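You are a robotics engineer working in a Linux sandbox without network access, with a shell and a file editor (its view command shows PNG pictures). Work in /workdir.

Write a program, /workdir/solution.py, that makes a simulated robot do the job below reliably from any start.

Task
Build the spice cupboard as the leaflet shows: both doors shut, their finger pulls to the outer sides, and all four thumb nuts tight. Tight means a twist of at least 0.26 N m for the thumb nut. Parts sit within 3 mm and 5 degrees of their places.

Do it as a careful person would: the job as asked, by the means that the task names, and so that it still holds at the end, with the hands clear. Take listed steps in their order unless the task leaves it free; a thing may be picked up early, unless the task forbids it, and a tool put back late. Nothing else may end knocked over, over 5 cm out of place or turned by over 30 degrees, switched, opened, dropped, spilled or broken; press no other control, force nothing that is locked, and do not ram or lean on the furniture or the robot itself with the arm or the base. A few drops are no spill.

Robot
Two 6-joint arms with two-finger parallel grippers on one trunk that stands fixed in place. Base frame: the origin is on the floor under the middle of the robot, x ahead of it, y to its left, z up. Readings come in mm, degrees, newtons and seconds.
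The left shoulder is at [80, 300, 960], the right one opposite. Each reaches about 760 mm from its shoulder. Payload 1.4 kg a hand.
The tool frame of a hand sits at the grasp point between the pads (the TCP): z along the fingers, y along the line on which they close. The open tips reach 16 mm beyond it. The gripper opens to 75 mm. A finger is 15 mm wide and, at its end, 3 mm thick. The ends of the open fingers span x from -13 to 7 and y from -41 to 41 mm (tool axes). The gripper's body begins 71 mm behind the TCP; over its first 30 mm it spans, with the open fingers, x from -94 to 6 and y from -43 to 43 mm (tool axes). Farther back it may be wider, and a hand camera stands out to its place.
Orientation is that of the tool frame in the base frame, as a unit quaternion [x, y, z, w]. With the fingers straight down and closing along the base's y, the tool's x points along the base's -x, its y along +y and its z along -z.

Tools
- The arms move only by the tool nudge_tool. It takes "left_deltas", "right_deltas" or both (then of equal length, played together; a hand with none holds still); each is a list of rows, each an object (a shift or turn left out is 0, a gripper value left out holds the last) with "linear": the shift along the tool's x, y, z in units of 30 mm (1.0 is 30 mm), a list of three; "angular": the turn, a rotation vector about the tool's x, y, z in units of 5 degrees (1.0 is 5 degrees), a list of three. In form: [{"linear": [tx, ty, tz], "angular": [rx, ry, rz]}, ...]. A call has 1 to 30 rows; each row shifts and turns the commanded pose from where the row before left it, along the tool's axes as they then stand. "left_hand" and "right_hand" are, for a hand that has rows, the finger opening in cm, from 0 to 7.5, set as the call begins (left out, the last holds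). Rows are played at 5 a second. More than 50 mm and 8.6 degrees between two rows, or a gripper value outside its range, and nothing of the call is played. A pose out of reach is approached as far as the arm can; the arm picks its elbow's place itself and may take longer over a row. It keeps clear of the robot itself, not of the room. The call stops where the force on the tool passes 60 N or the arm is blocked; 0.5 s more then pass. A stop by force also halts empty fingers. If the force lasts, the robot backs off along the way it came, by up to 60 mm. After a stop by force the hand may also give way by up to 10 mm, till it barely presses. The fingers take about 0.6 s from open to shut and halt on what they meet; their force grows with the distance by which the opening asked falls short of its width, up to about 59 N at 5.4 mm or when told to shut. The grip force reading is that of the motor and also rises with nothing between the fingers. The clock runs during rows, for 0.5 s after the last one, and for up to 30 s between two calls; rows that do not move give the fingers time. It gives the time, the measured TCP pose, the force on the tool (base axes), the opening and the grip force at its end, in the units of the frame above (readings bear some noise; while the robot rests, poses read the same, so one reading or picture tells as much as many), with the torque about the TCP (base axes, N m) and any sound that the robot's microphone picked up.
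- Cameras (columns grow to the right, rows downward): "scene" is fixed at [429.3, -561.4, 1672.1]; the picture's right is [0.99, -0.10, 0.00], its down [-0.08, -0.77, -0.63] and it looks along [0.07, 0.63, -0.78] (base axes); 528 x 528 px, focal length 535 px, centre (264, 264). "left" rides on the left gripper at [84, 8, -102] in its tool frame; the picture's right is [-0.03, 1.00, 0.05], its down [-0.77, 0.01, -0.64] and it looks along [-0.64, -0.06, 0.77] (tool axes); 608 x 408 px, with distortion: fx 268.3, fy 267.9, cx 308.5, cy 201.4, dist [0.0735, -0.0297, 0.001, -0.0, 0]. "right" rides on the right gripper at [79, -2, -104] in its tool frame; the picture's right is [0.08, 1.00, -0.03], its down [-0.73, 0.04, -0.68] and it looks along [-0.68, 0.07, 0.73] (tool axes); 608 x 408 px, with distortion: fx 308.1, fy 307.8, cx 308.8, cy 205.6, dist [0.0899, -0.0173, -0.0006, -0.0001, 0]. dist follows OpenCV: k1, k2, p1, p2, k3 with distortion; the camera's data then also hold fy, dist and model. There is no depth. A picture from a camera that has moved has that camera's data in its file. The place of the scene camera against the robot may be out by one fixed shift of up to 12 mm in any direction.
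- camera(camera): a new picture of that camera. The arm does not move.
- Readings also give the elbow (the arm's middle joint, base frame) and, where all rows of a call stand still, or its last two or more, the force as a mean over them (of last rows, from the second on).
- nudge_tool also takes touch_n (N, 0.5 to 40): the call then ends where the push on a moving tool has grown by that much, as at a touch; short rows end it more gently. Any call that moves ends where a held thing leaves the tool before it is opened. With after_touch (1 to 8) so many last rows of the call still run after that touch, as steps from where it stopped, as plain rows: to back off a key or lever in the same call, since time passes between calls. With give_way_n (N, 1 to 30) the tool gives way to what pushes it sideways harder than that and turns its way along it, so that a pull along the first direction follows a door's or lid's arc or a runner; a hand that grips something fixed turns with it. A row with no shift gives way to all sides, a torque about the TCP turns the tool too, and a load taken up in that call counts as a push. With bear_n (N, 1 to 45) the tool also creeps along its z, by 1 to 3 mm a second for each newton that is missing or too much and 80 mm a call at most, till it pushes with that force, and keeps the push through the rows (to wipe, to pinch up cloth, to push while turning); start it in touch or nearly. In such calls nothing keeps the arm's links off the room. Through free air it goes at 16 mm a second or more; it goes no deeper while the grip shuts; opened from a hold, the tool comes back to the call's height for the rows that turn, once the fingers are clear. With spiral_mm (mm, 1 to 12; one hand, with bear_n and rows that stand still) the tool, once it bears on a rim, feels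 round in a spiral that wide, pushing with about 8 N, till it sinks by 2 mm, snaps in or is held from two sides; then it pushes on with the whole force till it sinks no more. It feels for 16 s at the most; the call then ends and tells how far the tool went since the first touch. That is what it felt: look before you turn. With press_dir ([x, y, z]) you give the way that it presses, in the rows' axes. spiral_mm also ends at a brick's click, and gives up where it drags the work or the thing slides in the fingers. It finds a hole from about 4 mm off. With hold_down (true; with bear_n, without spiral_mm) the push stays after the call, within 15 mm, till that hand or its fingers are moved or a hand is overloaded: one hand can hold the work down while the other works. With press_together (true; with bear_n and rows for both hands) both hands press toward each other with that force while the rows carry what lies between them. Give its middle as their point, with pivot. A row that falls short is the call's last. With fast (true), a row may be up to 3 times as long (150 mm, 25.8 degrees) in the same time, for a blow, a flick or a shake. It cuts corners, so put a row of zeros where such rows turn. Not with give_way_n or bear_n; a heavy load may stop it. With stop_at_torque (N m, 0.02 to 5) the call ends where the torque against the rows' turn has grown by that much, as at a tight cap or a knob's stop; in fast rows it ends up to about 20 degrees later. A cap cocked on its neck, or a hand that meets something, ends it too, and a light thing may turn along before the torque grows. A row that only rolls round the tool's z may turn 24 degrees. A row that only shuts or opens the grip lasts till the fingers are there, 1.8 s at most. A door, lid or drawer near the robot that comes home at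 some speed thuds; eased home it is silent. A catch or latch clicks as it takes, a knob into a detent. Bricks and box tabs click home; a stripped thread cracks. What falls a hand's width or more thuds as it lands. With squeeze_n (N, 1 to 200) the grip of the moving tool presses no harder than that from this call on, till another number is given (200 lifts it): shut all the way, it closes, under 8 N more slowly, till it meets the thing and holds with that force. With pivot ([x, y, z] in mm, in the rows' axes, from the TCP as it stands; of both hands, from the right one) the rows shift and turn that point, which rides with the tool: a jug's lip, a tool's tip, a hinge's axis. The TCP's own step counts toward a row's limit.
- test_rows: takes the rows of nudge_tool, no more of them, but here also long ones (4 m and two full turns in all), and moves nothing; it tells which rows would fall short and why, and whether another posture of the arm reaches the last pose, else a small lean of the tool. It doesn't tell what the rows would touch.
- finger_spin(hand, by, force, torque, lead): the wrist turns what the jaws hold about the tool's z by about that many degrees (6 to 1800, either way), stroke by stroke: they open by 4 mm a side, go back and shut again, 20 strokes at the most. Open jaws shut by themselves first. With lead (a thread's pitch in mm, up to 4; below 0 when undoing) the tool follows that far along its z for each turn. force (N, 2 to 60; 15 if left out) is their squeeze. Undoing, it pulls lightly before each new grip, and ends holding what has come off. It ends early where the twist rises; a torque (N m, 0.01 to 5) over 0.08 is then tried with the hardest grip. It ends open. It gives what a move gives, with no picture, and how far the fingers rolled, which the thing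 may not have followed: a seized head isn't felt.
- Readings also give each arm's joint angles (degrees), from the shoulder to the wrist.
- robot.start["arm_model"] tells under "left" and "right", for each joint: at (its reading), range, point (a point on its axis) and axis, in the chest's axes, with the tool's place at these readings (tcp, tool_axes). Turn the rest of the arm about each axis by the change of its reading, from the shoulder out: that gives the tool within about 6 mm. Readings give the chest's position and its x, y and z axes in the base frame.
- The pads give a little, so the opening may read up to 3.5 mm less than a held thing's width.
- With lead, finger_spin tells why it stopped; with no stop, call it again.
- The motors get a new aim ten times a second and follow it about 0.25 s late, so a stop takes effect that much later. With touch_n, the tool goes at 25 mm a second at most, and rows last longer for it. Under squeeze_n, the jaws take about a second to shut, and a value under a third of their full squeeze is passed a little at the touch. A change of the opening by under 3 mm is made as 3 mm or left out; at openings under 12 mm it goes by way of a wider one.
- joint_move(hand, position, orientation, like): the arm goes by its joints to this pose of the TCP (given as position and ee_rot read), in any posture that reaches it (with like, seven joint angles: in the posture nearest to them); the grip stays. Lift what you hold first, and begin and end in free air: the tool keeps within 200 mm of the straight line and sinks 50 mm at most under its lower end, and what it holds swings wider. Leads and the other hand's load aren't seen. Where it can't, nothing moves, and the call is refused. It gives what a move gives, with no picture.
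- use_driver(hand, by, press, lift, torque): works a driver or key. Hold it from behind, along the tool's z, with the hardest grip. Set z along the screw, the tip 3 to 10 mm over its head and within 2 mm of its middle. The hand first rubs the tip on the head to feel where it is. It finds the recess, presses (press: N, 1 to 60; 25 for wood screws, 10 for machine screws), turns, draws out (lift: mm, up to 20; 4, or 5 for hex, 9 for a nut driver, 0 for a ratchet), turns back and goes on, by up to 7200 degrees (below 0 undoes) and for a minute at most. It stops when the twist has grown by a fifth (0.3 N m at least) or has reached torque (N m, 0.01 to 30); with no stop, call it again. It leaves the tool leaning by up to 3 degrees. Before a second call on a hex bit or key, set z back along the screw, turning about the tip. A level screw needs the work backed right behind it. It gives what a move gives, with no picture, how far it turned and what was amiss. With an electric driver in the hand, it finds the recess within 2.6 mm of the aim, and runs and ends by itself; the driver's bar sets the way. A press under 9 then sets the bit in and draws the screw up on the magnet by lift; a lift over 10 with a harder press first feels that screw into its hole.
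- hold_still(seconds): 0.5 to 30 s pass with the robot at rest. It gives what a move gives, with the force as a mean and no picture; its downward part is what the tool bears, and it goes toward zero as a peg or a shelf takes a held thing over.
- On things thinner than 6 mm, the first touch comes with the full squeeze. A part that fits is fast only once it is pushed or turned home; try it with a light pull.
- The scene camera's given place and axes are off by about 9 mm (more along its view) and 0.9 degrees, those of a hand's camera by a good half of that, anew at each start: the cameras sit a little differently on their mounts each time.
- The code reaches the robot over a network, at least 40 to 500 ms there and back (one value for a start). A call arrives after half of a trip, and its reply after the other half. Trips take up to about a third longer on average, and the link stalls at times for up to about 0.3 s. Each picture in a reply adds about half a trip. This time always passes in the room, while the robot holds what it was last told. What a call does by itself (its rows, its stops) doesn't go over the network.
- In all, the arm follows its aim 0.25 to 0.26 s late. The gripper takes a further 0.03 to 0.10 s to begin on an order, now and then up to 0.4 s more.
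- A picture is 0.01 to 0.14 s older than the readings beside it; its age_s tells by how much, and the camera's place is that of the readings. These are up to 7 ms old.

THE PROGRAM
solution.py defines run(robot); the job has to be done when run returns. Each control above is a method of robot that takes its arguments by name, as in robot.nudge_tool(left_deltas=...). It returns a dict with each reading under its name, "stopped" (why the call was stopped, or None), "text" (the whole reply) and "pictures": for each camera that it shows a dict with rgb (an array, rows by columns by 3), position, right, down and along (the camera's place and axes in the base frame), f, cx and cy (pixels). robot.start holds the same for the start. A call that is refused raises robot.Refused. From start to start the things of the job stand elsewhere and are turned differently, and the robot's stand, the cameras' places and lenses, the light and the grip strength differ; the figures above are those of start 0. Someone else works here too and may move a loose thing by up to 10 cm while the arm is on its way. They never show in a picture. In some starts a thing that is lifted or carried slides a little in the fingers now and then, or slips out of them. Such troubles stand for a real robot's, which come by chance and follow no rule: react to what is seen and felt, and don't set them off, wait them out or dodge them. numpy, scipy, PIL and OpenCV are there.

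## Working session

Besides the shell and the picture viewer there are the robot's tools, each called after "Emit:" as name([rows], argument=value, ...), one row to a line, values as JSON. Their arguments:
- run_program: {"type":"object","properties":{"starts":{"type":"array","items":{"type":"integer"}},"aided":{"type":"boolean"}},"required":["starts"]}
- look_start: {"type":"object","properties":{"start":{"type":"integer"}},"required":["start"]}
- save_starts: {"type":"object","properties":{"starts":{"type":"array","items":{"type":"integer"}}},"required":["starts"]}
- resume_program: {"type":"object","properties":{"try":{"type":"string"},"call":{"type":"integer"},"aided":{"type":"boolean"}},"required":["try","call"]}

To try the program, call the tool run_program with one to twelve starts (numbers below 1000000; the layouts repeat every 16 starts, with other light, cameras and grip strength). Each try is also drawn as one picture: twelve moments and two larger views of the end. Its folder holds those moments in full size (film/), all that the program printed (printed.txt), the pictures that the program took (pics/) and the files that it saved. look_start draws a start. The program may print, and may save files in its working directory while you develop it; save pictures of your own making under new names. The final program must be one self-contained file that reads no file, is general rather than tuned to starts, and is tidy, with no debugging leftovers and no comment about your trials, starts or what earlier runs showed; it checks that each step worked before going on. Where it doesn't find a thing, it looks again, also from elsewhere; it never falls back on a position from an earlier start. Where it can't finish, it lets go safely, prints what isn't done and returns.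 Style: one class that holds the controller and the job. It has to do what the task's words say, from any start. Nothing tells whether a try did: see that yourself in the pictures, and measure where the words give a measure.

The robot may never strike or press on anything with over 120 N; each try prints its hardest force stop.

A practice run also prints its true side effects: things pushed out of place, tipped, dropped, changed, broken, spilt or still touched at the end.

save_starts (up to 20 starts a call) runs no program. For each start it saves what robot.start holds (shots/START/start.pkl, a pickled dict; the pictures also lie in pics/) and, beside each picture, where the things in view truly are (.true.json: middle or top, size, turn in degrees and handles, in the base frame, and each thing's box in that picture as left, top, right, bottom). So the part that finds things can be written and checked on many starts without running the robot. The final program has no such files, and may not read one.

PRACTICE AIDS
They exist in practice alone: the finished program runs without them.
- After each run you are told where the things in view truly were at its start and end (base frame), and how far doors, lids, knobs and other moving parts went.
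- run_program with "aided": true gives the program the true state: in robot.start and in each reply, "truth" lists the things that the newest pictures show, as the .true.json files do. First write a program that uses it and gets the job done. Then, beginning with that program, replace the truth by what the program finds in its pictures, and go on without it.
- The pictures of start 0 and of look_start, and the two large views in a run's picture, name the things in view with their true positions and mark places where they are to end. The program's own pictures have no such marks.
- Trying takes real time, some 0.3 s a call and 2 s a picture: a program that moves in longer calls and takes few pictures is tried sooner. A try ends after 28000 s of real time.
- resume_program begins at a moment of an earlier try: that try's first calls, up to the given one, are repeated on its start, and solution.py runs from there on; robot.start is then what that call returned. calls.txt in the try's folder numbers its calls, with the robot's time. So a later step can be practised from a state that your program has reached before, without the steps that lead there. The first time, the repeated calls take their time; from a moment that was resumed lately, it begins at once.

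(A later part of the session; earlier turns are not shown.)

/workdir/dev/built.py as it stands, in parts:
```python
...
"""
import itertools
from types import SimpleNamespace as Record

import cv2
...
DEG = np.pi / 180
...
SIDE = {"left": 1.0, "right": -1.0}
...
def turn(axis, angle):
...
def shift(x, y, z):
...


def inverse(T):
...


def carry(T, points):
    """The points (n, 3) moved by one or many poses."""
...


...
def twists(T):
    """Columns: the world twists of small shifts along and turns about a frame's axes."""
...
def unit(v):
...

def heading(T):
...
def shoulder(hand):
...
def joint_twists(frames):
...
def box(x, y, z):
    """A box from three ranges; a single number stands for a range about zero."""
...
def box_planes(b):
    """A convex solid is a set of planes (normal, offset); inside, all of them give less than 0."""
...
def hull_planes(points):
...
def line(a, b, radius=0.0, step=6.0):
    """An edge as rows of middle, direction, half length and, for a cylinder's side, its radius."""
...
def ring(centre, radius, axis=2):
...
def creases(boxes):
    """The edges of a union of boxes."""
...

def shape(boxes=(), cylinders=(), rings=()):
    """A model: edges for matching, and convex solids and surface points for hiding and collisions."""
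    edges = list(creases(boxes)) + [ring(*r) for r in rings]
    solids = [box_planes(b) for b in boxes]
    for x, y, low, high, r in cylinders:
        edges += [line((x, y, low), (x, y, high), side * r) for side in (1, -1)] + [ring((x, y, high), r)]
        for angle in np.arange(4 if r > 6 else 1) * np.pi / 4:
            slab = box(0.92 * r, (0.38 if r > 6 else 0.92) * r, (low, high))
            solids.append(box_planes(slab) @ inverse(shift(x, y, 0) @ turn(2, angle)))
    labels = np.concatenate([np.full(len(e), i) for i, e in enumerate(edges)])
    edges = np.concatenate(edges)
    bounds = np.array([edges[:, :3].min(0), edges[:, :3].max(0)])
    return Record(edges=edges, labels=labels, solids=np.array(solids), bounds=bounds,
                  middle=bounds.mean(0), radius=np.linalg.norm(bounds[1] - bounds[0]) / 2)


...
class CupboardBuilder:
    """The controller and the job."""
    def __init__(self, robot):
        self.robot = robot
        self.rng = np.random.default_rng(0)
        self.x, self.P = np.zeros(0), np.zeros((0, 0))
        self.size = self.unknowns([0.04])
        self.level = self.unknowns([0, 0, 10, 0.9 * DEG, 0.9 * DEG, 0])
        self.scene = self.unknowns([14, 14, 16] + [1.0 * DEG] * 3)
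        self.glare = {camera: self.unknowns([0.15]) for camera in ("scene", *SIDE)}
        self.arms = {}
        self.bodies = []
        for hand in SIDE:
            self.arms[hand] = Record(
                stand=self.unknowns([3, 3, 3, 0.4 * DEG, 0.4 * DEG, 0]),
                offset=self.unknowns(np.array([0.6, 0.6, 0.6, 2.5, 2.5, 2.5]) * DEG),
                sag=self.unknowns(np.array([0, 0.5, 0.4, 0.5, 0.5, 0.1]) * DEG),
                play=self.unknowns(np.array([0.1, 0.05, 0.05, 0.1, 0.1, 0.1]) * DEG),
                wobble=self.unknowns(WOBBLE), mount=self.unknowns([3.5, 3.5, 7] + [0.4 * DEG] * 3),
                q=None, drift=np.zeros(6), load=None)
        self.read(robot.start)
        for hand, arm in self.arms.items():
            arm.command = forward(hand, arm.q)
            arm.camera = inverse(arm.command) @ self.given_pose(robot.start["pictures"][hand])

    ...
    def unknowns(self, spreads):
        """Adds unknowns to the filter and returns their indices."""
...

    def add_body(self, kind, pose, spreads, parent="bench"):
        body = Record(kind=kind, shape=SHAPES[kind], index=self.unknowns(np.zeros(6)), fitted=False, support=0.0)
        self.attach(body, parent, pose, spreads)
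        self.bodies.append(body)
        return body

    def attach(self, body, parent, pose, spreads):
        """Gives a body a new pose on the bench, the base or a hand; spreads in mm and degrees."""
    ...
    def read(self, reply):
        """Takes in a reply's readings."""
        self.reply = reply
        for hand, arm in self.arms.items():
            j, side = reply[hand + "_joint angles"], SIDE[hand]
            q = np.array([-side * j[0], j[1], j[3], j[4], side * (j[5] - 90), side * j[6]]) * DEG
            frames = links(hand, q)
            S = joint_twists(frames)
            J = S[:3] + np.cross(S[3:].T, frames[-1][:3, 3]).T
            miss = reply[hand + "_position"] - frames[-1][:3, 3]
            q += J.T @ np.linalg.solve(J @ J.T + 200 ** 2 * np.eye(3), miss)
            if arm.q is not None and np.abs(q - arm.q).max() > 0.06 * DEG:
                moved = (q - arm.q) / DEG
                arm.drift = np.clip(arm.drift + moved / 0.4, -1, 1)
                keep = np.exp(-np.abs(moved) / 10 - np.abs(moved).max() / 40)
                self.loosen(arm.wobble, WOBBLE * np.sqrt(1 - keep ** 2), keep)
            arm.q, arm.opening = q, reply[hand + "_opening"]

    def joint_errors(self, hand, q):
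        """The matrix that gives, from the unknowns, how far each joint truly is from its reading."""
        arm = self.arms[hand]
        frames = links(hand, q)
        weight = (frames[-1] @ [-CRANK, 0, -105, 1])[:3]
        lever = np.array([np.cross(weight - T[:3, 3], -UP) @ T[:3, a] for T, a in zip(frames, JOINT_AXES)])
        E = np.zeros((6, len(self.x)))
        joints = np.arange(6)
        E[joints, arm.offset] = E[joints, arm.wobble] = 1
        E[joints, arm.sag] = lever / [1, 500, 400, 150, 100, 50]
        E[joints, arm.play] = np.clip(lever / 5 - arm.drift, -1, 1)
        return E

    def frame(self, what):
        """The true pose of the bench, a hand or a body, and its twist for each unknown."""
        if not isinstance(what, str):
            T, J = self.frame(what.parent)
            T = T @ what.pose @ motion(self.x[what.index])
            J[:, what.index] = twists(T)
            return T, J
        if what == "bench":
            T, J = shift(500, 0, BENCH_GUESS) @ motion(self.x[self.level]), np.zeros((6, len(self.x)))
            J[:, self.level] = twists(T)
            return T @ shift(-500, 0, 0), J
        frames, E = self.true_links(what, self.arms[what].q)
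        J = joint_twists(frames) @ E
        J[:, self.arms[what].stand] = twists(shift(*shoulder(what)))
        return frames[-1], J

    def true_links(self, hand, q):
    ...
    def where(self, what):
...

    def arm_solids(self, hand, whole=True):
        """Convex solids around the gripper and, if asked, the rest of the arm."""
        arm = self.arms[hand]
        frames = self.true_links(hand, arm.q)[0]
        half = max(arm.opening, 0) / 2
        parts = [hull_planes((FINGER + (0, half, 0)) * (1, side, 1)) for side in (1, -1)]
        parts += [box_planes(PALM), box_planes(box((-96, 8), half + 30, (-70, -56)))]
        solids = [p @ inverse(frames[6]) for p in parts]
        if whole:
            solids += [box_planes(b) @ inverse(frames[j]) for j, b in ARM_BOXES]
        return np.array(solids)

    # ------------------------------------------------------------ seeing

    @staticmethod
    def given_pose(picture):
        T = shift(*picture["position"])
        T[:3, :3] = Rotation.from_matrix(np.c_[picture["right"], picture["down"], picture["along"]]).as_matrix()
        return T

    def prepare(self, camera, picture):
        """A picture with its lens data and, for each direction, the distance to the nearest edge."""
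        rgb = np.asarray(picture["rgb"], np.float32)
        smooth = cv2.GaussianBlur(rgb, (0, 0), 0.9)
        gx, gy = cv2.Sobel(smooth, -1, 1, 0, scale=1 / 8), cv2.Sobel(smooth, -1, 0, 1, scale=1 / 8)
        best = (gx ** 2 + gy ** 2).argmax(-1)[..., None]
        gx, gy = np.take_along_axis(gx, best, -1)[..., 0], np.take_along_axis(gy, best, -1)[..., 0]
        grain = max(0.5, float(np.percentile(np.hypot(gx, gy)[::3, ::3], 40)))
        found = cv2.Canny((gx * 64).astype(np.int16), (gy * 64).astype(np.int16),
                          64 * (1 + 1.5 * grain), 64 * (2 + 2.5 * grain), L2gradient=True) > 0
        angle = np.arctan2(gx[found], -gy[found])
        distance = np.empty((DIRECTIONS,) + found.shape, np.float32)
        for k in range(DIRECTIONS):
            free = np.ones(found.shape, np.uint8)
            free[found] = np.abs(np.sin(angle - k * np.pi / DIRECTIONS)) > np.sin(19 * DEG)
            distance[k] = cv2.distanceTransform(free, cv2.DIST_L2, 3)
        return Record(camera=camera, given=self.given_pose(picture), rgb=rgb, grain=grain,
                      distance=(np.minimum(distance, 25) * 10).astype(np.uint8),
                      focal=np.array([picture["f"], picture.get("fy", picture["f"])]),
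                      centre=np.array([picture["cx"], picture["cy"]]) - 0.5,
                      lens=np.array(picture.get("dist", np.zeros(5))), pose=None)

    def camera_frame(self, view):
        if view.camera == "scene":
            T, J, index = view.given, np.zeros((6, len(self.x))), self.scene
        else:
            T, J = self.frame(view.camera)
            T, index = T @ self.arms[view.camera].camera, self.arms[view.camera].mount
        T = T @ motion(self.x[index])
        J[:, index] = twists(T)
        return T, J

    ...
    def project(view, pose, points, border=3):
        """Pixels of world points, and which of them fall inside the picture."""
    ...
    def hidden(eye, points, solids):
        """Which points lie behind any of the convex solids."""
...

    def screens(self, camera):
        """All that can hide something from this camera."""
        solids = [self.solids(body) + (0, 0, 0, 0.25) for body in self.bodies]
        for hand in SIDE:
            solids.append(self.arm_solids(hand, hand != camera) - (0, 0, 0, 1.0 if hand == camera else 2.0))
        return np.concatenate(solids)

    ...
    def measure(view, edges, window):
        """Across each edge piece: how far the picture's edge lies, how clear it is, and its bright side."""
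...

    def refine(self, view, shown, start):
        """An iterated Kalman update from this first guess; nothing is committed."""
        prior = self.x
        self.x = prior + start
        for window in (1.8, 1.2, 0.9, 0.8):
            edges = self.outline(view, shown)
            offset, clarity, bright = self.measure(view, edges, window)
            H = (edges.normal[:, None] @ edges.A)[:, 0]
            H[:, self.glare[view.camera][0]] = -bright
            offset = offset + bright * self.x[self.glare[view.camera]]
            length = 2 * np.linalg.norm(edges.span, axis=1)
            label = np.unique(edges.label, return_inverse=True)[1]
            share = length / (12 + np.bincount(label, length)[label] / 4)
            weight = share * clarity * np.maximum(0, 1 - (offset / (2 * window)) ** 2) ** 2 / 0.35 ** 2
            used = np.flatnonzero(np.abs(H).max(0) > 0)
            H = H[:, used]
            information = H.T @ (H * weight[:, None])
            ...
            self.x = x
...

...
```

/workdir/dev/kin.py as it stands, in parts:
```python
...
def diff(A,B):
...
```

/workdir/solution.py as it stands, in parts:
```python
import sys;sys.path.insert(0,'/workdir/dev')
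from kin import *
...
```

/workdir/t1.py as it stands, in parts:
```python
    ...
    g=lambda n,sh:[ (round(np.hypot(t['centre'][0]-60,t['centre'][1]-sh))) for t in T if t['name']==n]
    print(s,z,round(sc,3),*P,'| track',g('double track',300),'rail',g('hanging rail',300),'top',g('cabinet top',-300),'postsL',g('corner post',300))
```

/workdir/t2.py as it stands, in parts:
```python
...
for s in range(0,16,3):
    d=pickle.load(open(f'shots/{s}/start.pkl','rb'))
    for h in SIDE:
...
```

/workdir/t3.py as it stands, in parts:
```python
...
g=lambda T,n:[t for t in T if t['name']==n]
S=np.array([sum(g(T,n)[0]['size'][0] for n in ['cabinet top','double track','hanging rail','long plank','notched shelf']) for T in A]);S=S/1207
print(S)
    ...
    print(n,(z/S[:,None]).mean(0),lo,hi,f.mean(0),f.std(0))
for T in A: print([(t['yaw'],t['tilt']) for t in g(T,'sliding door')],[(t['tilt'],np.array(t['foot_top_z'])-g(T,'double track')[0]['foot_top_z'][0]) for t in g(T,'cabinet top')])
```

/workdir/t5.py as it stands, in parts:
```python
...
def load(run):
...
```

View /workdir/v/a.png

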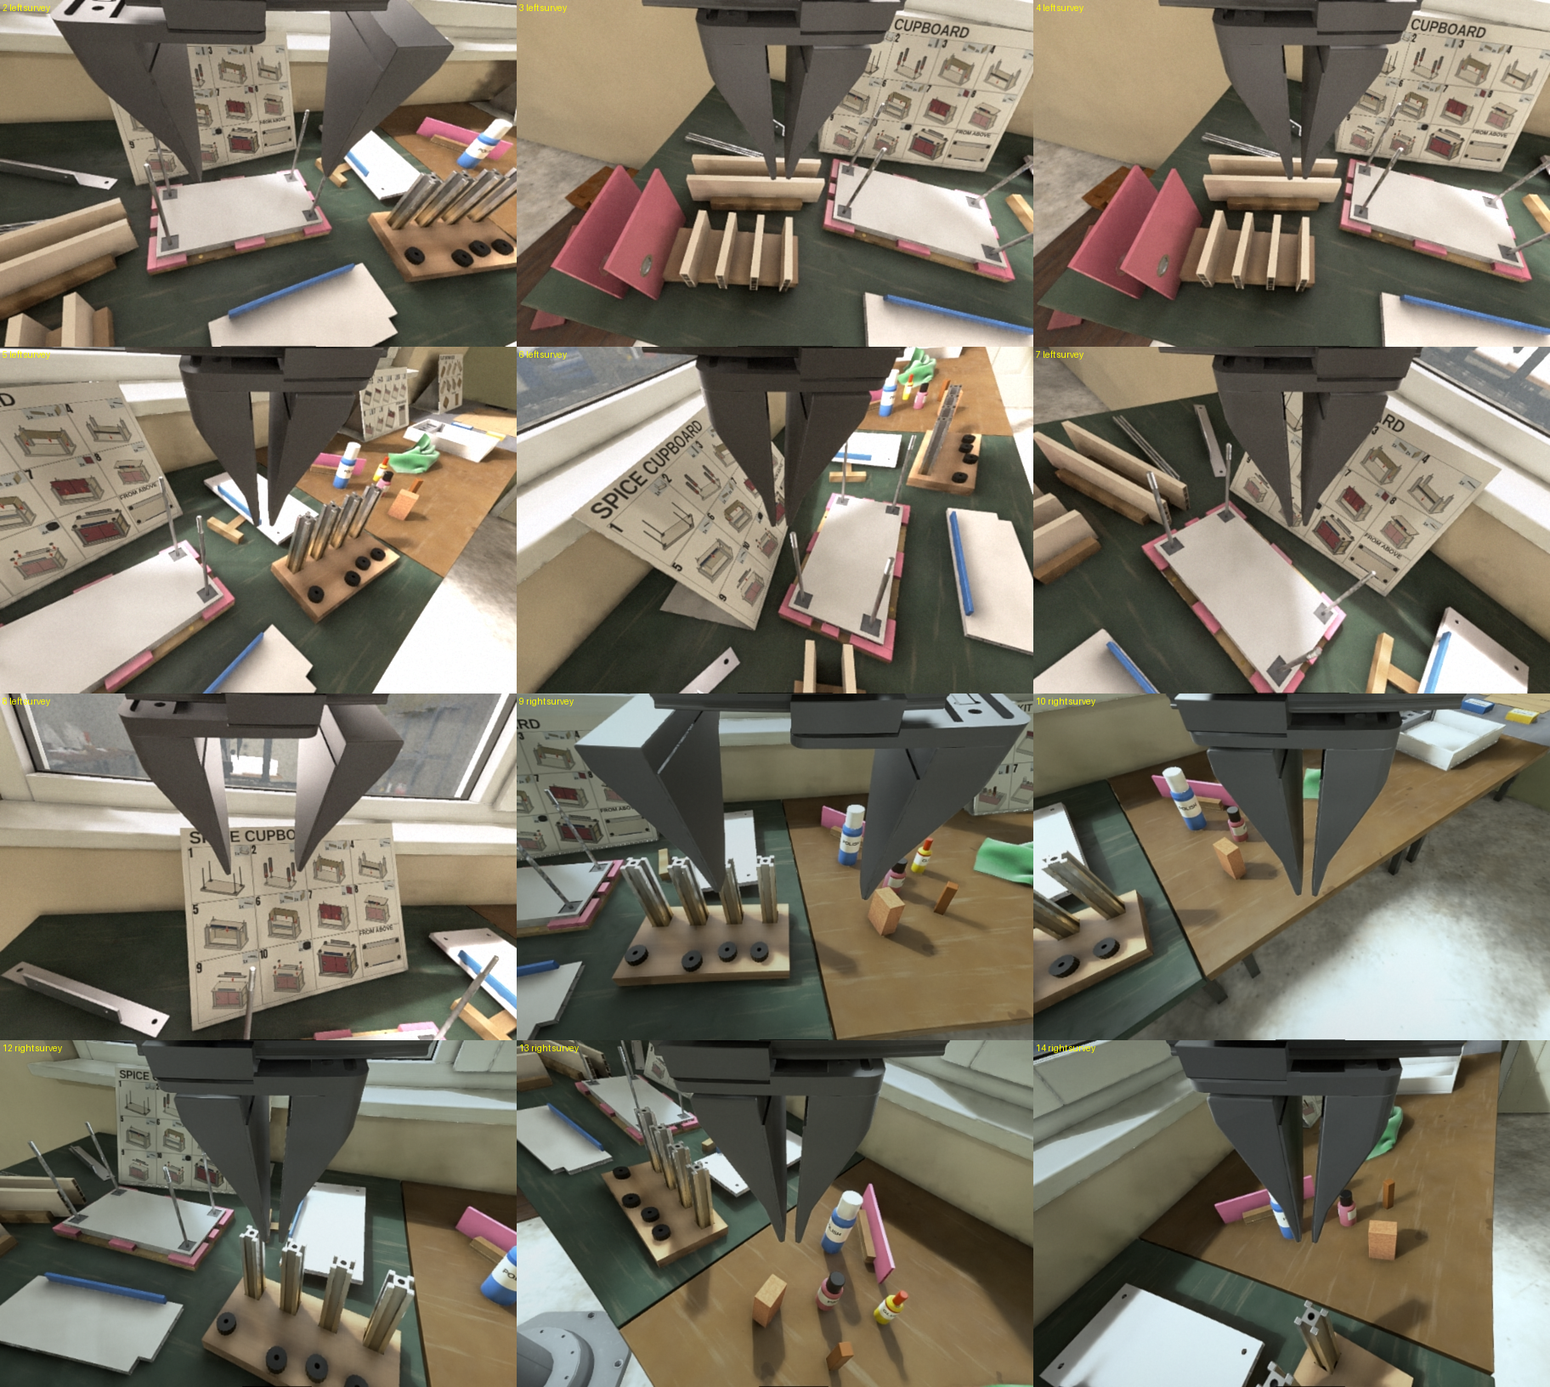

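```bash
cd /workdir && python - <<'E'
p='src/05_shapes.py';s=open(p).read()
a=s.index("def shape(");
s=s[:a]+'''def model(edges, solids, bulk, scaled=1.0, **more):
    """Edges for matching, solids that hide things, and coarser boxes to keep clear of."""
    bounds = np.array([np.min(bulk, (0, 1)), np.max(bulk, (0, 1))])
    return Record(edges=np.concatenate(edges), labels=np.repeat(np.arange(len(edges)), [len(e) for e in edges]),
                  solids=np.array(solids), bulk=np.array(bulk), bounds=bounds, middle=bounds.mean(0),
                  radius=np.linalg.norm(bounds[1] - bounds[0]) / 2, scaled=scaled, **more)


def shape(boxes=(), cylinders=(), rings=(), bulk=None, colour=None):
    edges = list(creases(boxes)) + [ring(*r) for r in rings]
    solids = [box_planes(b) for b in boxes]
    for x, y, low, high, r in cylinders:
        edges += [line((x, y, low), (x, y, high), side * r) for side in (1, -1)] + [ring((x, y, high), r)]
        for angle in np.arange(4 if r > 6 else 1) * np.pi / 4:
            slab = box(0.92 * r, (0.38 if r > 6 else 0.92) * r, (low, high))
            solids.append(box_planes(slab) @ inverse(shift(x, y, 0) @ turn(2, angle)))
    return model(edges, solids, bulk or boxes, colour=colour)


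def both(make):
    return [make(1), make(-1)]


def corners(make):
    return [make(a, b) for a in (1, -1) for b in (1, -1)]


# Each part is drawn as it sits in the cupboard (x to the back, y to the left), with its origin
# underneath. All sizes are scaled by one factor, which is measured.
ROD_X, ROD_Y, ROD_TOP = 50.0, 120.0, 161.5
BASE_TOP, SEAT, POST, PLANK, BOARD, NUT, DOOR = 26.0, 3.5, 137.6, 62.0, 10.0, 10.0, 130.35
RACK_FLOOR, RACK_TOP = 6.0, 22.0
SHAPES = {
    "base": shape(
        [box(68, 138, (-16, -SEAT)), box(68, 107.5, (-SEAT, 0))]
        + both(lambda b: box(68, (132.5 * b, 138 * b), (-SEAT, 0)))
        + both(lambda b: box(37.5, (107.5 * b, 132.5 * b), (-SEAT, 0)))
        + corners(lambda a, b: box((62.5 * a, 68 * a), (107.5 * b, 132.5 * b), (-SEAT, 0))),
        corners(lambda a, b: (ROD_X * a, ROD_Y * b, -SEAT, ROD_TOP, 2.6)),
        bulk=[box(68, 138, (-BASE_TOP, 0)), box(86, 156, (-BASE_TOP, -6))]
        + corners(lambda a, b: box(3, 3, (0, ROD_TOP)) + (ROD_X * a, ROD_Y * b, 0))),
    "post": shape([box(7, 7, (0, POST))] + corners(lambda a, b: box((5.7 * a, 12 * a), (5.7 * b, 12 * b), (0, POST))),
                  rings=[((0, 0, POST), 3.5), ((0, 0, 0), 3.5)], bulk=[box(12, 12, (0, POST))]),
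    "long plank": shape([box(5, 112.5, (0, PLANK))]),
    "short plank": shape([box(5, 42.5, (0, PLANK))]),
    "track": shape([box(8.3, 107.5, (0, 2)), box(0.6, 107.5, (2, 10))]
                   + both(lambda a: box((6 * a, 8.3 * a), 107.5, (2, 12)))
                   + both(lambda b: box(5, (107.5 * b, 112.5 * b), (0, 2))), bulk=[box(8.3, 107.5, (0, 12))]),
    "shelf": shape([box(37.5, 125, (0, BOARD)), box((37.5, 55), 107.5, (0, BOARD)),
                    box((-37.5, -32.5), 100, (BOARD, 26))], colour=("blue", (-35, 90, 23))),
    "door": shape([box(2, 58.75, (0, DOOR))], rings=both(lambda a: ((2 * a, 38, 65), 11, 0)),
                  colour=("pink", (0, 50, DOOR - 5))),
    "top": shape([box(68, 138, (0, BOARD)), box((-67, -62), 80, (BOARD, 26))],
                 rings=corners(lambda a, b: ((ROD_X * a, ROD_Y * b, BOARD), 3.5)), colour=("blue", (-64.5, 70, 23))),
    "rail": shape([box(13.5, 134, (0, 2)), box((11.5, 13.5), 80, (2, 28))],
                  rings=both(lambda b: ((-0.5, ROD_Y * b, 2), 3.5))),
    "nut": shape(cylinders=[(0, 0, 0, NUT, 12)], rings=[((0, 0, NUT), 2.5), ((0, 0, 0), 12)],
                 bulk=[box(11, 11, (0, NUT))]),
}

# The gripper in the tool frame. A finger is drawn with its pad at y = 0 and its back toward +y.
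FINGER = np.array([(7, 0, 16), (-8, 0, 16), (7, 3, 16), (-8, 3, 16),
                   (7, 0, -62), (-80, 0, -62), (7, 28, -62), (-80, 28, -62)], float)
FINGER_EDGES = np.array([[(6, 3.15, 13), (6, 7.4, -11)], [(6, 10.15, -18), (6, 20.2, -42)], [(6, 0.6, 15), (6, 2, 15)]])
for side_name, side in SIDE.items():
    SHAPES[side_name + " finger"] = model([line(*ends, step=4.0) for ends in FINGER_EDGES * (1, side, 1)],
                                          [], [box(6, 3, 16)], scaled=0.0)
PALM = box((-96, 8), 45, (-100, -61))
ARM_BOXES = [(1, box(38, 38, (-60, 300))), (2, box((-30, 75), 38, (-30, 280))), (3, box((-30, 85), 35, (-105, 30))),
             (6, box((-76, -12), 32, (-190, -100))), (6, box((-20, 120), 18, (-140, -90)))]
BENCH_GUESS = 730.0
WOBBLE = np.array([0.06, 0.05, 0.05, 0.1, 0.1, 0.1]) * DEG
DIRECTIONS = 12
CELL = 2.5


'''
open(p,'w').write(s)
p='src/10_state.py';s=open(p).read()
s=s.replace("""                q=None, drift=np.zeros(6), load=None)
""","""                fingers=[self.new_body(side + " finger", np.eye(4), [0.15, 0.1, 0.15, 0, 0, 0], hand) for side in SIDE],
                q=None, drift=np.zeros(6), load=None)
""")
s=s.replace('''    def add_body(self, kind, pose, spreads, parent="bench"):
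        body = Record(kind=kind, shape=SHAPES[kind], index=self.unknowns(np.zeros(6)), fitted=False, support=0.0)
        self.attach(body, parent, pose, spreads)
        self.bodies.append(body)
        return body
''','''    def size_of(self, body):
        return 1 + body.shape.scaled * self.x[self.size[0]]

    def new_body(self, kind, pose, spreads, parent="bench"):
        body = Record(kind=kind, shape=SHAPES[kind], index=self.unknowns(np.zeros(6)))
        self.attach(body, parent, pose, spreads)
        return body
''')
s=s.replace("""            arm.q, arm.opening = q, reply[hand + "_opening"]
""","""            arm.q, arm.opening = q, reply[hand + "_opening"]
            for finger, side in zip(arm.fingers, SIDE.values()):
                finger.pose = shift(0, side * arm.opening / 2, 0)
""")
s=s.replace("        self.bodies = []\n","        self.bodies, self.racks, self.views = [], [], []\n")
open(p,'w').write(s)
p='src/00_head.py';s=open(p).read()
s=s.replace("from types import SimpleNamespace as Record\n","")
s=s.replace("import itertools\n","import itertools\nfrom types import SimpleNamespace as Record\n")
open(p,'w').write(s)

p='src/20_vision.py';s=open(p).read()
s=s.replace('''        return Record(camera=camera, given=self.given_pose(picture), rgb=rgb, grain=grain,
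''','''        red, green, blue = np.moveaxis(smooth + 8, -1, 0)
        colours = {"blue": (blue > 1.35 * red) & (blue > 1.1 * green),
                   "pink": (red > 1.25 * green) & (blue > 0.9 * green) & (red > blue)}
        return Record(camera=camera, given=self.given_pose(picture), rgb=rgb, grain=grain, colours=colours,
''')
s=s.replace('''lens=np.array(picture.get("dist", np.zeros(5))), pose=None)''','''lens=np.array(picture.get("dist", np.zeros(5))), pose=None,
                      arms={hand: (arm.q, arm.opening) for hand, arm in self.arms.items()})''')
s=s.replace('''        if view.camera == "scene":
            T, J, index = view.given, np.zeros((6, len(self.x))), self.scene
        else:
            T, J = self.frame(view.camera)
''','''        if view.pose is not None:
            T, J = self.frame("bench")
            return T @ view.pose, J
        if view.camera == "scene":
            T, J, index = view.given, np.zeros((6, len(self.x))), self.scene
        else:
            T, J = self.hand_frame(view.camera, view.arms[view.camera][0])
''')
a=s.index("    def screens(");b=s.index("    @staticmethod\n    def measure(");c=s.index("    def refine(")
s=s[:a]+'''    def screens(self, view):
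        """All that can hide something in this view."""
        solids = [self.solids(body) + (0, 0, 0, 0.25) for body in self.bodies + self.racks]
        for hand, (q, opening) in view.arms.items():
            own = hand == view.camera
            solids.append(self.arm_solids(hand, q, opening, not own) - (0, 0, 0, 1.0 if own else 2.0))
        return np.concatenate(solids)

    def edge_points(self, body, rows, eye):
        """World middles and directions of some of a body's edge pieces."""
        T, size = self.where(body), self.size_of(body)
        points, along = carry(T, rows[:, :3] * size), rows[:, 3:6] @ T[:3, :3].T
        return points + unit(np.cross(along, points - eye)) * rows[:, 7:] * size, along

    def visible(self, view, bodies):
        """For each body that shows, which of its edge pieces do."""
        pose = self.camera_frame(view)[0]
        eye = pose[:3, 3]
        points = np.concatenate([self.edge_points(body, body.shape.edges, eye)[0] for body in bodies])
        counts = [len(body.shape.edges) for body in bodies]
        radius = np.abs(np.concatenate([body.shape.edges[:, 7:] for body in bodies]))
        seen = self.project(view, pose, points)[1]
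        test = seen & np.repeat([len(body.shape.solids) > 0 for body in bodies], counts)
        if test.any():
            probes = points + unit(eye - points) * 3 * radius.clip(0, 3)
            seen[test] = ~self.hidden(eye, probes[test], self.screens(view))
        return [(body, np.flatnonzero(s)) for body, s in zip(bodies, np.split(seen, np.cumsum(counts))) if s.sum() >= 4]

    def outline(self, view, shown):
        """Where the shown edge pieces should be in the picture, and how the unknowns move them."""
        pose, camera_twists = self.camera_frame(view)
        columns = []
        for number, (body, which) in enumerate(shown):
            rows = body.shape.edges[which]
            T, J = self.frame(body)
            points, along = self.edge_points(body, rows, pose[:3, 3])
            probed = self.project(view, pose, points[:, None] + np.r_[np.zeros((1, 3)), 0.1 * np.eye(3)])[0]
            G = np.swapaxes(probed[:, 1:] - probed[:, :1], 1, 2) * 10
            A = (np.concatenate([G, np.cross(points[:, None], G)], -1).reshape(-1, 6) @ (J - camera_twists))
            if view.pose is None:
                A[:, self.size[0]] = (G @ (rows[:, :3] @ T[:3, :3].T)[..., None]).ravel() * body.shape.scaled
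            span = (G @ along[..., None])[..., 0] * rows[:, 6:7]
            columns.append((probed[:, 0], span, A.reshape(len(rows), 2, -1), np.full(len(rows), number),
                            body.shape.labels[which] + 1000 * number))
        pixels, span, A, owner, label = (np.concatenate(c) for c in zip(*columns))
        return Record(view=view, shown=shown, pixels=pixels, span=span, normal=unit(span)[:, ::-1] * (-1, 1), A=A,
                      length=2 * np.linalg.norm(span, axis=1), owner=owner,
                      label=np.unique(label, return_inverse=True)[1])

    @staticmethod
    def direction_bins(span):
        return np.round(np.arctan2(span[..., 1], span[..., 0]) * DIRECTIONS / np.pi).astype(int) % DIRECTIONS

    def search(self, outlines):
        """Within what the filter allows, the change of the unknowns that lays the outlines on edges."""
        length, A, pixels, span = (np.concatenate([getattr(e, name) for e in outlines])
                                   for name in ("length", "A", "pixels", "span"))
        pick = np.sort(self.rng.choice(len(length), min(len(length), 220), replace=False, p=length / length.sum()))
        ends = np.searchsorted(pick, np.cumsum([0] + [len(e.length) for e in outlines]))
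        A = A[pick].reshape(-1, len(self.x))
        used = np.flatnonzero(np.abs(A).max(0) > 1e-9)
        values, vectors = np.linalg.eigh(self.P[np.ix_(used, used)])
        U, S, _ = np.linalg.svd(A[:, used] @ (vectors * np.sqrt(values.clip(0))), full_matrices=False)
        reach = S / np.sqrt(len(pick))
        n = min(6, int((reach > 0.3).sum()))
        if reach[0] < 0.7:
            return np.zeros(len(self.x))
        modes, reach = (U[:, :n] * S[:n]).T.astype(np.float32), reach[:n]
        bins = self.direction_bins(span[pick])
        weight = np.minimum(length[pick], 6).astype(np.float32)
        rest = (pixels[pick] + 0.5).astype(np.float32)

        def score(z, tolerance):
            at = ((z.astype(np.float32) @ modes).reshape(len(z), -1, 2) + rest).astype(np.int32)
            near = np.maximum(0, 1 - np.arange(256, dtype=np.float32) / (10 * tolerance))
            total = 0
            for e, a, b in zip(outlines, ends, ends[1:]):
                high, wide = e.view.rgb.shape[:2]
                cells = (bins[a:b] * high + at[:, a:b, 1].clip(0, high - 1)) * wide + at[:, a:b, 0].clip(0, wide - 1)
                total = total + near[e.view.distance.ravel()[cells]] @ weight[a:b]
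            return total / weight.sum() - 0.003 * (z ** 2).sum(1)

        count = int(np.clip(np.prod(1 + reach / 1.5) * 60, 150, 6000))
        z = np.r_[np.zeros((1, n)), self.rng.normal(0, 1.4, (count, n))]
        tolerance = np.clip(reach[0] / 2.5, 2.0, 9.0)
        for keep in (24, 16, 10, 6, 4, 3, 2, 1)[0 if reach[0] > 4 else 3:]:
            ranked = z[np.argsort(-score(z, tolerance))[:400]]
            best = []
            while len(ranked) and len(best) < keep:
                best.append(ranked[0])
                ranked = ranked[np.linalg.norm((ranked - ranked[0]) * reach, axis=1) > tolerance]
            step = np.minimum(0.35 * tolerance / reach, 0.7)
            z = np.r_[best, np.repeat(best, 100, 0) + self.rng.normal(0, 1, (100 * len(best), n)) * step
                      * self.rng.uniform(0.2, 1, (100 * len(best), 1))]
            tolerance = max(2.0, tolerance * 0.72)
        z = z[score(z, tolerance).argmax()]
        return self.P @ (A.T @ (U[:, :n] @ (z / S[:n])))

'''+s[b:c]+'''    def refine(self, sights, start):
        """An iterated Kalman update from this first guess; nothing is committed."""
        prior = self.x
        self.x = prior + start
        for window in (1.8, 1.2, 0.9, 0.8):
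            outlines = [self.outline(*sight) for sight in sights]
            for e in outlines:
                offset, clarity, bright = self.measure(e.view, e, window)
                glare = self.glare[e.view.camera][0]
                e.H = (e.normal[:, None] @ e.A)[:, 0]
                e.H[:, glare] = -bright * (e.view.pose is None)
                e.offset = offset + bright * self.x[glare]
                share = e.length / (12 + np.bincount(e.label, e.length)[e.label] / 4)
                e.weight = share * clarity * np.maximum(0, 1 - (e.offset / (2 * window)) ** 2) ** 2 / 0.35 ** 2
            H, offset, weight, length = (np.concatenate([getattr(e, name) for e in outlines])
                                         for name in ("H", "offset", "weight", "length"))
            used = np.flatnonzero(np.abs(H).max(0) > 1e-9)
            H = H[:, used]
            information = H.T @ (H * weight[:, None])
            gain = self.P[:, used] @ np.linalg.inv(np.eye(len(used)) + information @ self.P[np.ix_(used, used)])
            self.x = prior + gain @ (H.T @ (weight * (offset + H @ (self.x - prior)[used])))
        x, self.x = self.x, prior
        P = self.P - gain @ information @ self.P[used]
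        return Record(x=x, P=(P + P.T) / 2, outlines=outlines, extent=length.sum(),
                      quality=length @ (np.abs(offset) < 0.8) / length.sum())

    def match(self, views, bodies):
        """Fits these bodies together to the pictures."""
        prior, start = self.x, np.zeros(len(self.x))
        for first in (True, False):
            self.x = prior + start
            sights = [(view, shown) for view in views if (shown := self.visible(view, bodies))]
            self.x = prior
            if not sights:
                return Record(quality=0.0, extent=0.0)
            if first:
                start = self.search([self.outline(*sight) for sight in sights])
            if not start.any():
                break
        return self.refine(sights, start)

    def commit(self, fit):
        self.x, self.P = fit.x, fit.P

'''
open(p,'w').write(s)
p='src/10_state.py';s=open(p).read()
s=s.replace('''        frames, E = self.true_links(what, self.arms[what].q)
        J = joint_twists(frames) @ E
        J[:, self.arms[what].stand] = twists(shift(*shoulder(what)))
''','''        return self.hand_frame(what, self.arms[what].q)

    def hand_frame(self, hand, q):
        frames, E = self.true_links(hand, q)
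        J = joint_twists(frames) @ E
        J[:, self.arms[hand].stand] = twists(shift(*shoulder(hand)))
''')
s=s.replace('''    def arm_solids(self, hand, whole=True):''','''    def arm_solids(self, hand, q, opening, whole=True):''')
s=s.replace('''        arm = self.arms[hand]
        frames = self.true_links(hand, arm.q)[0]
        half = max(arm.opening, 0) / 2
        parts = [hull_planes((FINGER + (0, half, 0)) * (1, side, 1)) for side in (1, -1)]
''','''        frames, half = self.true_links(hand, q)[0], opening / 2
        parts = [FINGER_PLANES @ shift(0, -half, 0) * (1, side, 1, 1) for side in (1, -1)]
''')
open(p,'w').write(s)
p='src/05_shapes.py';s=open(p).read()
s=s.replace("FINGER_EDGES = ","FINGER_PLANES = hull_planes(FINGER)\nFINGER_EDGES = ",1)
open(p,'w').write(s)
E
cat > src/25_find.py <<'E'
    # ------------------------------------------------------------ finding

    def fixed(self, views):
        """Earlier views, each with its camera held where the filter now puts it."""
        bench = inverse(self.where("bench"))
        return [Record(**{**vars(view), "pose": bench @ self.camera_frame(view)[0]}) for view in views]

    def level_map(self, views, grid, height, tolerance, colour=None):
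        """For a level plane over the bench: how well the views agree on an edge (in each direction) or a colour."""
        bench = self.where("bench")
        points = carry(bench, np.dstack([*grid, np.full(grid[0].shape, height)]).reshape(-1, 3))
        points = points.reshape(grid[0].shape + (3,))
        angles = np.arange(DIRECTIONS) * np.pi / DIRECTIONS
        total = np.zeros((1 if colour else DIRECTIONS,) + grid[0].shape, np.float32)
        count = np.full(grid[0].shape, 0.7, np.float32)
        for view in views:
            pose = self.camera_frame(view)[0]
            coarse = points[2::4, 2::4]
            middle, seen = self.project(view, pose, coarse)
            seen[seen] = ~self.hidden(pose[:3, 3], coarse[seen], self.screens(view))
            slopes = np.stack([self.project(view, pose, coarse + bench[:3, k])[0] - middle for k in (0, 1)], -2)
            bins = self.direction_bins(np.c_[np.cos(angles), np.sin(angles)] @ slopes)
            i, j = np.nonzero(seen.repeat(4, 0).repeat(4, 1))
            pixels, inside = self.project(view, pose, points[i, j])
            i, j, (u, v) = i[inside], j[inside], (pixels[inside] + 0.5).astype(int).T
            weight = np.minimum(1, np.abs(np.linalg.det(slopes)) * 5).astype(np.float32)[i // 4, j // 4]
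            if colour:
                value = view.colours[colour][v, u]
            else:
                near = np.maximum(0, 1 - view.distance * np.float32(0.1 / tolerance))
                chance = np.array([cv2.blur(n[::4, ::4], (9, 9)) for n in near])
                k = bins[i // 4, j // 4].T
                value = near[k, v, u] - 0.7 * chance[k, v // 4, u // 4]
            total[:, i, j] += value * weight
            count[i, j] += weight
        return total / count

    def guesses(self, kind, views, rest, area, yaws, tolerance=3.0):
        """Likely poses of a part that rests so on the bench, by its level edges and its colour; the best first."""
        form, size = SHAPES[kind], self.scale
        points, along = carry(rest, form.edges[:, :3] * size), form.edges[:, 3:6] @ rest[:3, :3].T
        solids = form.solids * (1, 1, 1, size) @ inverse(rest) + (0, 0, 0, 0.25)
        upper = np.abs(along[:, 2]) < 0.2
        for eye in corners(lambda a, b: np.array([700 * a, 700 * b, 2000])):
            upper &= ~self.hidden(eye, points, solids)
        reach = np.cumsum(form.edges[:, 6] * upper)
        chosen = np.searchsorted(reach, (np.arange(40) + 0.5) / 40 * reach[-1])
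        pieces = [(points[k], np.arctan2(along[k, 1], along[k, 0]), None) for k in chosen]
        if form.colour:
            name, end = form.colour
            spots = np.linspace(end, np.multiply(end, (1, -1, 1)), 10)
            pieces += [(point, 0, name) for point in carry(rest, spots * size)]
        pad = int(form.radius * 1.3 / CELL)
        inner = (np.diff(area, axis=0)[0] / CELL).astype(int)
        grid = (np.indices((inner + 2 * pad + 4) // 4 * 4) - pad) * CELL + area[0][:, None, None]
        maps, found = {}, []
        for yaw in yaws:
            score = np.zeros(inner, np.float32)
            for point, angle, colour in pieces:
                key = round(point[2] / 5), colour
                if key not in maps:
                    maps[key] = self.level_map(views, grid, point[2], tolerance, colour)
                i, j = np.round(turn(2, yaw)[:2, :2] @ point[:2] / CELL).astype(int) + pad
                layer = maps[key][round((angle + yaw) * DIRECTIONS / np.pi) % len(maps[key])]
                score += layer[i:i + inner[0], j:j + inner[1]]
            peaks = (score == cv2.dilate(score, np.ones((7, 7)))) & (score > max(3, 0.5 * score.max()))
            found += [(score[i, j] / 40, *(area[0] + CELL * np.array([i, j])), yaw) for i, j in np.argwhere(peaks)]
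        return [(score, shift(x, y, 0) @ turn(2, yaw) @ rest) for score, x, y, yaw in sorted(found, reverse=True)[:400]]

E
cat > dev/off.py <<'E'
import os;os.environ.setdefault('OPENBLAS_NUM_THREADS','1')
import glob,pickle,time,sys,types
import numpy as np,cv2
cv2.setNumThreads(1)
np.set_printoptions(precision=2,suppress=True,linewidth=200)
_s=''.join(open(f).read() for f in sorted(glob.glob('/workdir/src/*.py')))
if not os.path.exists('/workdir/dev/built.py') or open('/workdir/dev/built.py').read()!=_s:
    open(f'/workdir/dev/built{os.getpid()}','w').write(_s);os.replace(f'/workdir/dev/built{os.getpid()}','/workdir/dev/built.py')
sys.path.insert(0,'/workdir/dev');sys.dont_write_bytecode=True
import built
from built import *
KIND={'double track':'track','notched shelf':'shelf','cabinet top':'top','sliding door':'door','corner post':'post','hanging rail':'rail','thumb nut':'nut'}
def draw(c,view,bodies=None,z=2,crop=None,gamma=1):
    im=cv2.resize(255*(view.rgb/255)**gamma,None,fx=z,fy=z,interpolation=cv2.INTER_CUBIC).clip(0,255).astype(np.uint8)
    sh=c.visible(view,bodies or c.bodies) if bodies!=[] else None
    if sh:
        e=c.outline(view,sh);off=c.measure(view,e,.8)[0]
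        for p,s,o in zip(e.pixels,e.span,off):
            a,b=[tuple(int(v) for v in ((p+k*s*.45+.5)*z-.5)*16) for k in(-1,1)]
            cv2.line(im,a,b,(0,255,0) if abs(o)<.8 else (255,0,0),1,cv2.LINE_AA,4)
    if view.camera!='scene':im=np.ascontiguousarray(im[::-1,::-1])
    if crop:x,y,w=crop;im=im[int(max(0,y-w//2)*z):int((y+w//2)*z),int(max(0,x-w//2)*z):int((x+w//2)*z)]
    return im
def save(ims,name='/workdir/v/a.png',nc=2):
    h=max(i.shape[0] for i in ims);w=max(i.shape[1] for i in ims);nc=min(nc,len(ims))
    W=np.zeros((h*((len(ims)+nc-1)//nc),w*nc,3),np.uint8)
    for k,i in enumerate(ims):W[k//nc*h:k//nc*h+i.shape[0],k%nc*w:k%nc*w+i.shape[1]]=i
    cv2.imwrite(name,W[...,::-1])
def survey(n):
    run=glob.glob(f'/workdir/runs/00[89]_start{48+n}')[0]
    return pickle.load(open(run+'/start.pkl','rb')),[pickle.load(open(f,'rb')) for f in sorted(glob.glob(f'{run}/p0*.pkl'))]
E
cat > t12.py <<'E'
import sys;sys.path.insert(0,'dev')
from off import *
def distinct(G,n,d):
    out=[]
    for s,T in G:
        if all(np.linalg.norm((T-U)[:3,3])+np.linalg.norm((T-U)[:3,1])*100>d for _,U in out):out.append((s,T))
        if len(out)==n:break
    return out
for n in map(int,sys.argv[1:]):
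    st,D=survey(n);c=CupboardBuilder(Record(start=st));t0=time.time()
    base=c.new_body('base',np.eye(4),[0]*6);Q=[]
    for i in [1,4,2,6,5,7,11,8,13,12,14,9]:
        d=D[i];c.read(d['r']);v=c.prepare(d['cam'],d['pic']);c.views.append(v)
        f=c.match([v],c.arms[d['cam']].fingers);qf=f.quality
        if qf>.5:c.commit(f)
        if i==1:
            G=sorted(sum([c.guesses('base',[v],shift(0,0,26+dz),np.array([[380,-150],[750,400]]),np.arange(-36,37,4)*DEG,6)[:30] for dz in(-50,-25,0,25,50)],[]),key=lambda g:-g[0])
            eye=(inverse(c.where('bench'))@c.camera_frame(v)[0])[:3,3]
            for s,T in G:T[:3,3]=eye+(T[:3,3]-eye)*(26-eye[2])/(T[2,3]-eye[2])
            c.bodies.append(base);F=[]
            for s,T in distinct(G,5,30):
                c.attach(base,'bench',T,[25,25,.3,.1,.1,4]);F.append((c.match([v],[base]),T,s))
            print([(round(float(s),2),round(float(f.quality),2)) for f,T,s in F])
            f,base.pose,_=max(F,key=lambda f:f[0].quality)
        else:f=c.match([v],[base])
        if f.quality>.5 and f.extent>300:c.commit(f)
        Q.append('%.1f/%.2f/%d'%(qf,f.quality,f.extent/100))
    print(n,'%.1fs'%(time.time()-t0),' '.join(Q))
    print('   ',c.where(base)[:3,3].round(),'%.1f %.3f'%(heading(c.where(base))/DEG,c.scale),c.x[c.level][3:5]/DEG,*[(c.x[a.offset]/DEG).round(1) for a in c.arms.values()],*[(c.x[a.stand][:3]).round(0) for a in c.arms.values()])
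    c.robot=None;pickle.dump(c,open(f'v/cal{n}.pkl','wb'))
E
python -c "import sys;sys.path.insert(0,'dev');import off"; (python t12.py 0 1 2 3 4 5 6 7 > v/o1 2>&1 &  python t12.py 8 9 10 11 12 13 14 15 > v/o2 2>&1; wait; cat v/o1 v/o2)
```

```text
[(0.25, 0.78), (0.2, 0.8), (0.18, 0.78), (0.18, 0.43), (0.18, 0.3)]
0 1.6s 0.8/0.80/11 0.8/0.83/13 0.9/0.70/11 0.8/0.79/14 0.9/0.74/6 1.0/0.77/8 1.0/0.87/8 0.9/0.87/11 0.9/0.00/0 1.0/0.84/2 0.7/0.00/0 0.9/0.00/0
    [606. 135. 753.] 13.0 0.974 [-0.16  0.12] [ 0.5  0.2 -0.2  0.3 -2.2  0.6] [ 0.1 -0.1 -0.  -0.3 -1.6 -1.9] [2. 2. 1.] [-2. -1. -0.]
[(0.32, 0.85), (0.2, 0.21), (0.19, 0.8), (0.19, 0.4), (0.18, 0.85)]
1 1.5s 1.0/0.85/17 0.9/0.82/19 0.9/0.67/4 1.0/0.78/5 0.9/0.82/14 1.0/0.64/0 1.0/0.86/18 1.0/0.88/13 1.0/0.75/4 0.8/0.83/9 0.9/0.00/0 1.0/0.69/0
    [516.  -2. 748.] -3.6 1.049 [-0.2   0.64] [-0.8  0.3  0.2 -1.7  0.7  1.2] [-0.   0.4  0.2  1.6 -2.3  0.3] [-4. -1.  2.] [ 3.  2. -2.]
[(0.31, 0.82), (0.23, 0.8), (0.23, 0.33), (0.22, 0.81), (0.2, 0.35)]
2 1.6s 1.0/0.82/15 1.0/0.87/16 1.0/0.77/12 0.9/0.82/13 1.0/0.85/11 1.0/0.88/9 1.0/0.79/11 1.0/0.81/12 1.0/0.00/0 0.9/0.85/5 0.9/0.00/0 1.0/0.00/0
    [542.  96. 757.] 5.8 0.981 [-0.17  0.29] [ 0.   0.1 -0.2 -1.  -0.  -2.4] [ 0.4  0.1 -0.  -1.5 -0.7 -0.1] [ 1. -0. -0.] [-1.  0. -0.]
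[(0.32, 0.83), (0.21, 0.81), (0.2, 0.39), (0.18, 0.81), (0.17, 0.51)]
3 1.5s 1.0/0.83/16 1.0/0.86/18 0.9/0.77/10 0.9/0.85/7 0.8/0.74/12 1.0/0.78/4 1.0/0.77/14 1.0/0.78/15 0.8/0.85/1 0.9/0.78/12 1.0/0.00/0 0.9/0.55/1
    [535.  51. 740.] 1.2 0.946 [-0.08  0.31] [ 0.7  0.5 -0.2 -2.3 -1.1 -0.5] [-0.6  0.2 -0.2 -2.4  1.5  0.7] [-0.  0.  2.] [-0. -0. -0.]
[(0.24, 0.81), (0.21, 0.66), (0.2, 0.42), (0.19, 0.58), (0.19, 0.67)]
4 1.5s 0.9/0.81/12 1.0/0.74/12 0.8/0.69/5 0.9/0.85/8 1.0/0.77/8 1.0/0.83/6 1.0/0.82/16 1.0/0.82/17 1.0/0.93/7 1.0/0.79/7 0.9/0.77/1 1.0/0.71/4
    [576. -35. 745.] -0.4 0.954 [-0.08  0.2 ] [-0.3 -0.2 -0.3 -2.5 -0.2  1.7] [-0.8  0.2  0.  -0.9  1.4 -0.3] [-2.  2.  1.] [ 2. -2. -0.]
[(0.24, 0.87), (0.21, 0.49), (0.2, 0.51), (0.2, 0.49), (0.19, 0.87)]
5 1.3s 1.0/0.87/16 0.9/0.83/14 0.9/0.69/14 1.0/0.78/15 0.9/0.81/15 1.0/0.75/1 0.9/0.77/16 0.9/0.71/7 0.9/0.00/0 0.9/0.77/8 0.8/0.00/0 1.0/0.00/0
    [480. 210. 760.] 14.7 1.011 [0.24 0.72] [-0.2  0.1 -0.1  1.7  1.7  0.9] [-0.4  0.8  0.1  1.6  1.9  0.1] [-1.  0. -2.] [ 1. -1.  2.]
[(0.26, 0.83), (0.19, 0.83), (0.19, 0.41), (0.19, 0.29), (0.19, 0.77)]
6 1.4s 0.9/0.83/16 0.9/0.86/14 0.9/0.78/5 0.8/0.92/8 1.0/0.84/6 1.0/0.86/5 1.0/0.81/13 1.0/0.78/14 0.9/0.87/8 1.0/0.75/5 0.9/0.86/4 1.0/0.57/5
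    [576.  21. 744.] 3.5 1.042 [0.15 0.39] [ 0.2  0.1  0.1 -2.5 -0.3 -1.2] [-0.4  0.4  0.  -1.9  0.2  0.8] [-1. -2.  1.] [0. 2. 1.]
[(0.25, 0.88), (0.19, 0.86), (0.19, 0.24), (0.18, 0.23), (0.18, 0.28)]
7 1.4s 1.0/0.88/13 1.0/0.84/15 1.0/0.78/6 1.0/0.91/11 0.9/0.82/6 1.0/0.75/8 1.0/0.86/15 1.0/0.83/13 0.9/0.87/7 1.0/0.75/4 1.0/0.00/0 0.9/0.00/0
    [574. -24. 750.] -6.7 1.002 [-0.2   0.91] [-0.7  0.  -0.  -1.6  1.  -2.4] [-0.8  0.8  0.1  1.4  0.8  1.8] [-4. -2.  1.] [4. 2. 0.]
[(0.23, 0.69), (0.18, 0.26), (0.17, 0.68), (0.17, 0.32), (0.17, 0.24)]
8 1.7s 1.0/0.69/13 0.9/0.79/15 0.9/0.61/7 1.0/0.82/0 0.8/0.81/6 0.9/0.40/0 0.9/0.84/13 1.0/0.82/14 1.0/0.92/5 0.9/0.86/7 1.0/0.00/0 1.0/0.76/6
    [524.  -3. 744.] -10.8 0.946 [-0.09  0.09] [ 1.2  0.6  0.1  4.8 -0.4 -0.8] [ 0.5 -0.   0.2 -0.8  1.6  2.7] [ 5.  1. -0.] [-4. -1.  1.]
[(0.29, 0.75), (0.21, 0.74), (0.19, 0.76), (0.18, 0.21), (0.18, 0.74)]
9 1.6s 0.7/0.76/16 0.8/0.74/15 0.9/0.68/12 0.6/0.91/8 0.6/0.80/12 1.0/0.63/2 1.0/0.88/19 1.0/0.82/14 0.9/0.00/0 1.0/0.82/17 1.0/0.00/0 0.9/0.00/0
    [487.  51. 755.] 8.5 0.940 [0.02 0.75] [ 1.   0.1 -0.   1.6 -3.2 -2.9] [ 0.1  0.6  0.1 -0.5  0.7 -1.6] [ 1.  2. -1.] [-2. -3.  1.]
[(0.21, 0.88), (0.17, 0.24), (0.17, 0.36), (0.16, 0.89), (0.16, 0.36)]
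10 1.5s 1.0/0.89/9 1.0/0.87/17 1.0/0.00/0 0.8/0.89/6 0.9/0.84/10 1.0/0.88/0 1.0/0.84/18 1.0/0.79/17 0.9/0.79/6 0.9/0.85/8 1.0/0.00/0 0.9/0.60/2
    [535. -33. 755.] -4.8 1.056 [0.1  0.55] [ 0.8  0.6  0.3  1.8 -1.2 -2.2] [ 0.2  0.4  0.1 -1.  -0.7  2.9] [ 3. -3. -0.] [-3.  2.  0.]
[(0.27, 0.77), (0.19, 0.74), (0.18, 0.74), (0.18, 0.55), (0.16, 0.69)]
11 1.5s 0.9/0.77/15 0.9/0.71/17 0.9/0.75/12 0.9/0.64/9 1.0/0.83/15 1.0/0.80/1 1.0/0.74/13 0.9/0.71/10 0.9/0.00/0 0.9/0.83/8 0.9/0.00/0 1.0/0.00/0
    [526. 166. 742.] 7.6 1.070 [-0.08  0.71] [ 0.9  0.7 -0.4 -0.1 -0.1  1.9] [ 0.1  0.4 -0.1 -3.4  0.8 -4.2] [3. 2. 1.] [-3. -2.  0.]
[(0.34, 0.83), (0.23, 0.6), (0.22, 0.77), (0.21, 0.76), (0.2, 0.32)]
12 1.4s 0.9/0.83/20 1.0/0.80/16 0.9/0.79/13 1.0/0.81/10 1.0/0.82/18 1.0/0.00/0 1.0/0.79/18 0.9/0.73/9 1.0/0.00/0 0.8/0.82/10 0.9/0.00/0 0.9/0.00/0
    [491. 163. 748.] 11.1 0.976 [-0.17  0.74] [-0.6  0.6 -0.6 -2.3 -1.1 -1. ] [-0.5  0.7  0.2  0.2 -0.8 -1.9] [-3.  3.  0.] [ 3. -2.  0.]
[(0.31, 0.87), (0.22, 0.85), (0.2, 0.44), (0.18, 0.48), (0.18, 0.36)]
13 1.3s 1.0/0.87/21 0.9/0.85/18 1.0/0.80/2 1.0/0.78/3 0.9/0.85/16 1.0/0.00/0 0.8/0.75/15 0.8/0.84/11 0.9/0.00/0 0.7/0.77/9 0.9/0.00/0 0.9/0.00/0
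    [502.  56. 749.] 10.6 0.961 [0.14 0.55] [-0.7  0.2 -0.  -2.4  1.3  0.4] [-0.6  0.7  0.   0.5  0.2 -0.9] [-3.  0.  0.] [3. 0. 1.]
[(0.31, 0.83), (0.2, 0.84), (0.19, 0.83), (0.19, 0.36), (0.18, 0.64)]
14 1.4s 1.0/0.84/15 1.0/0.86/12 0.9/0.81/18 1.0/0.84/19 0.9/0.81/16 1.0/0.65/5 1.0/0.81/16 0.9/0.85/10 0.8/0.00/0 0.8/0.69/6 0.8/0.00/0 0.9/0.00/0
    [500. 243. 758.] 13.4 0.978 [-0.06  0.76] [-0.   0.3 -0.4 -1.8 -4.5  2.5] [-0.5  0.1 -0.   0.4 -0.5  2.4] [-1.  3. -1.] [ 1. -3.  1.]
[(0.31, 0.8), (0.22, 0.79), (0.21, 0.34), (0.2, 0.8), (0.2, 0.8)]
15 1.4s 0.9/0.80/19 1.0/0.79/17 1.0/0.70/7 1.0/0.94/9 0.9/0.83/15 1.0/0.70/3 1.0/0.82/14 1.0/0.77/10 0.9/0.83/1 0.8/0.74/8 0.9/0.00/0 0.9/0.79/0
    [485.  74. 746.] 6.7 1.060 [-0.04  0.6 ] [-0.6 -0.  -0.1  0.8  0.2  2.6] [-0.6  0.4  0.3  4.2  0.  -0.1] [-3.  2.  2.] [ 3. -1. -1.]
```

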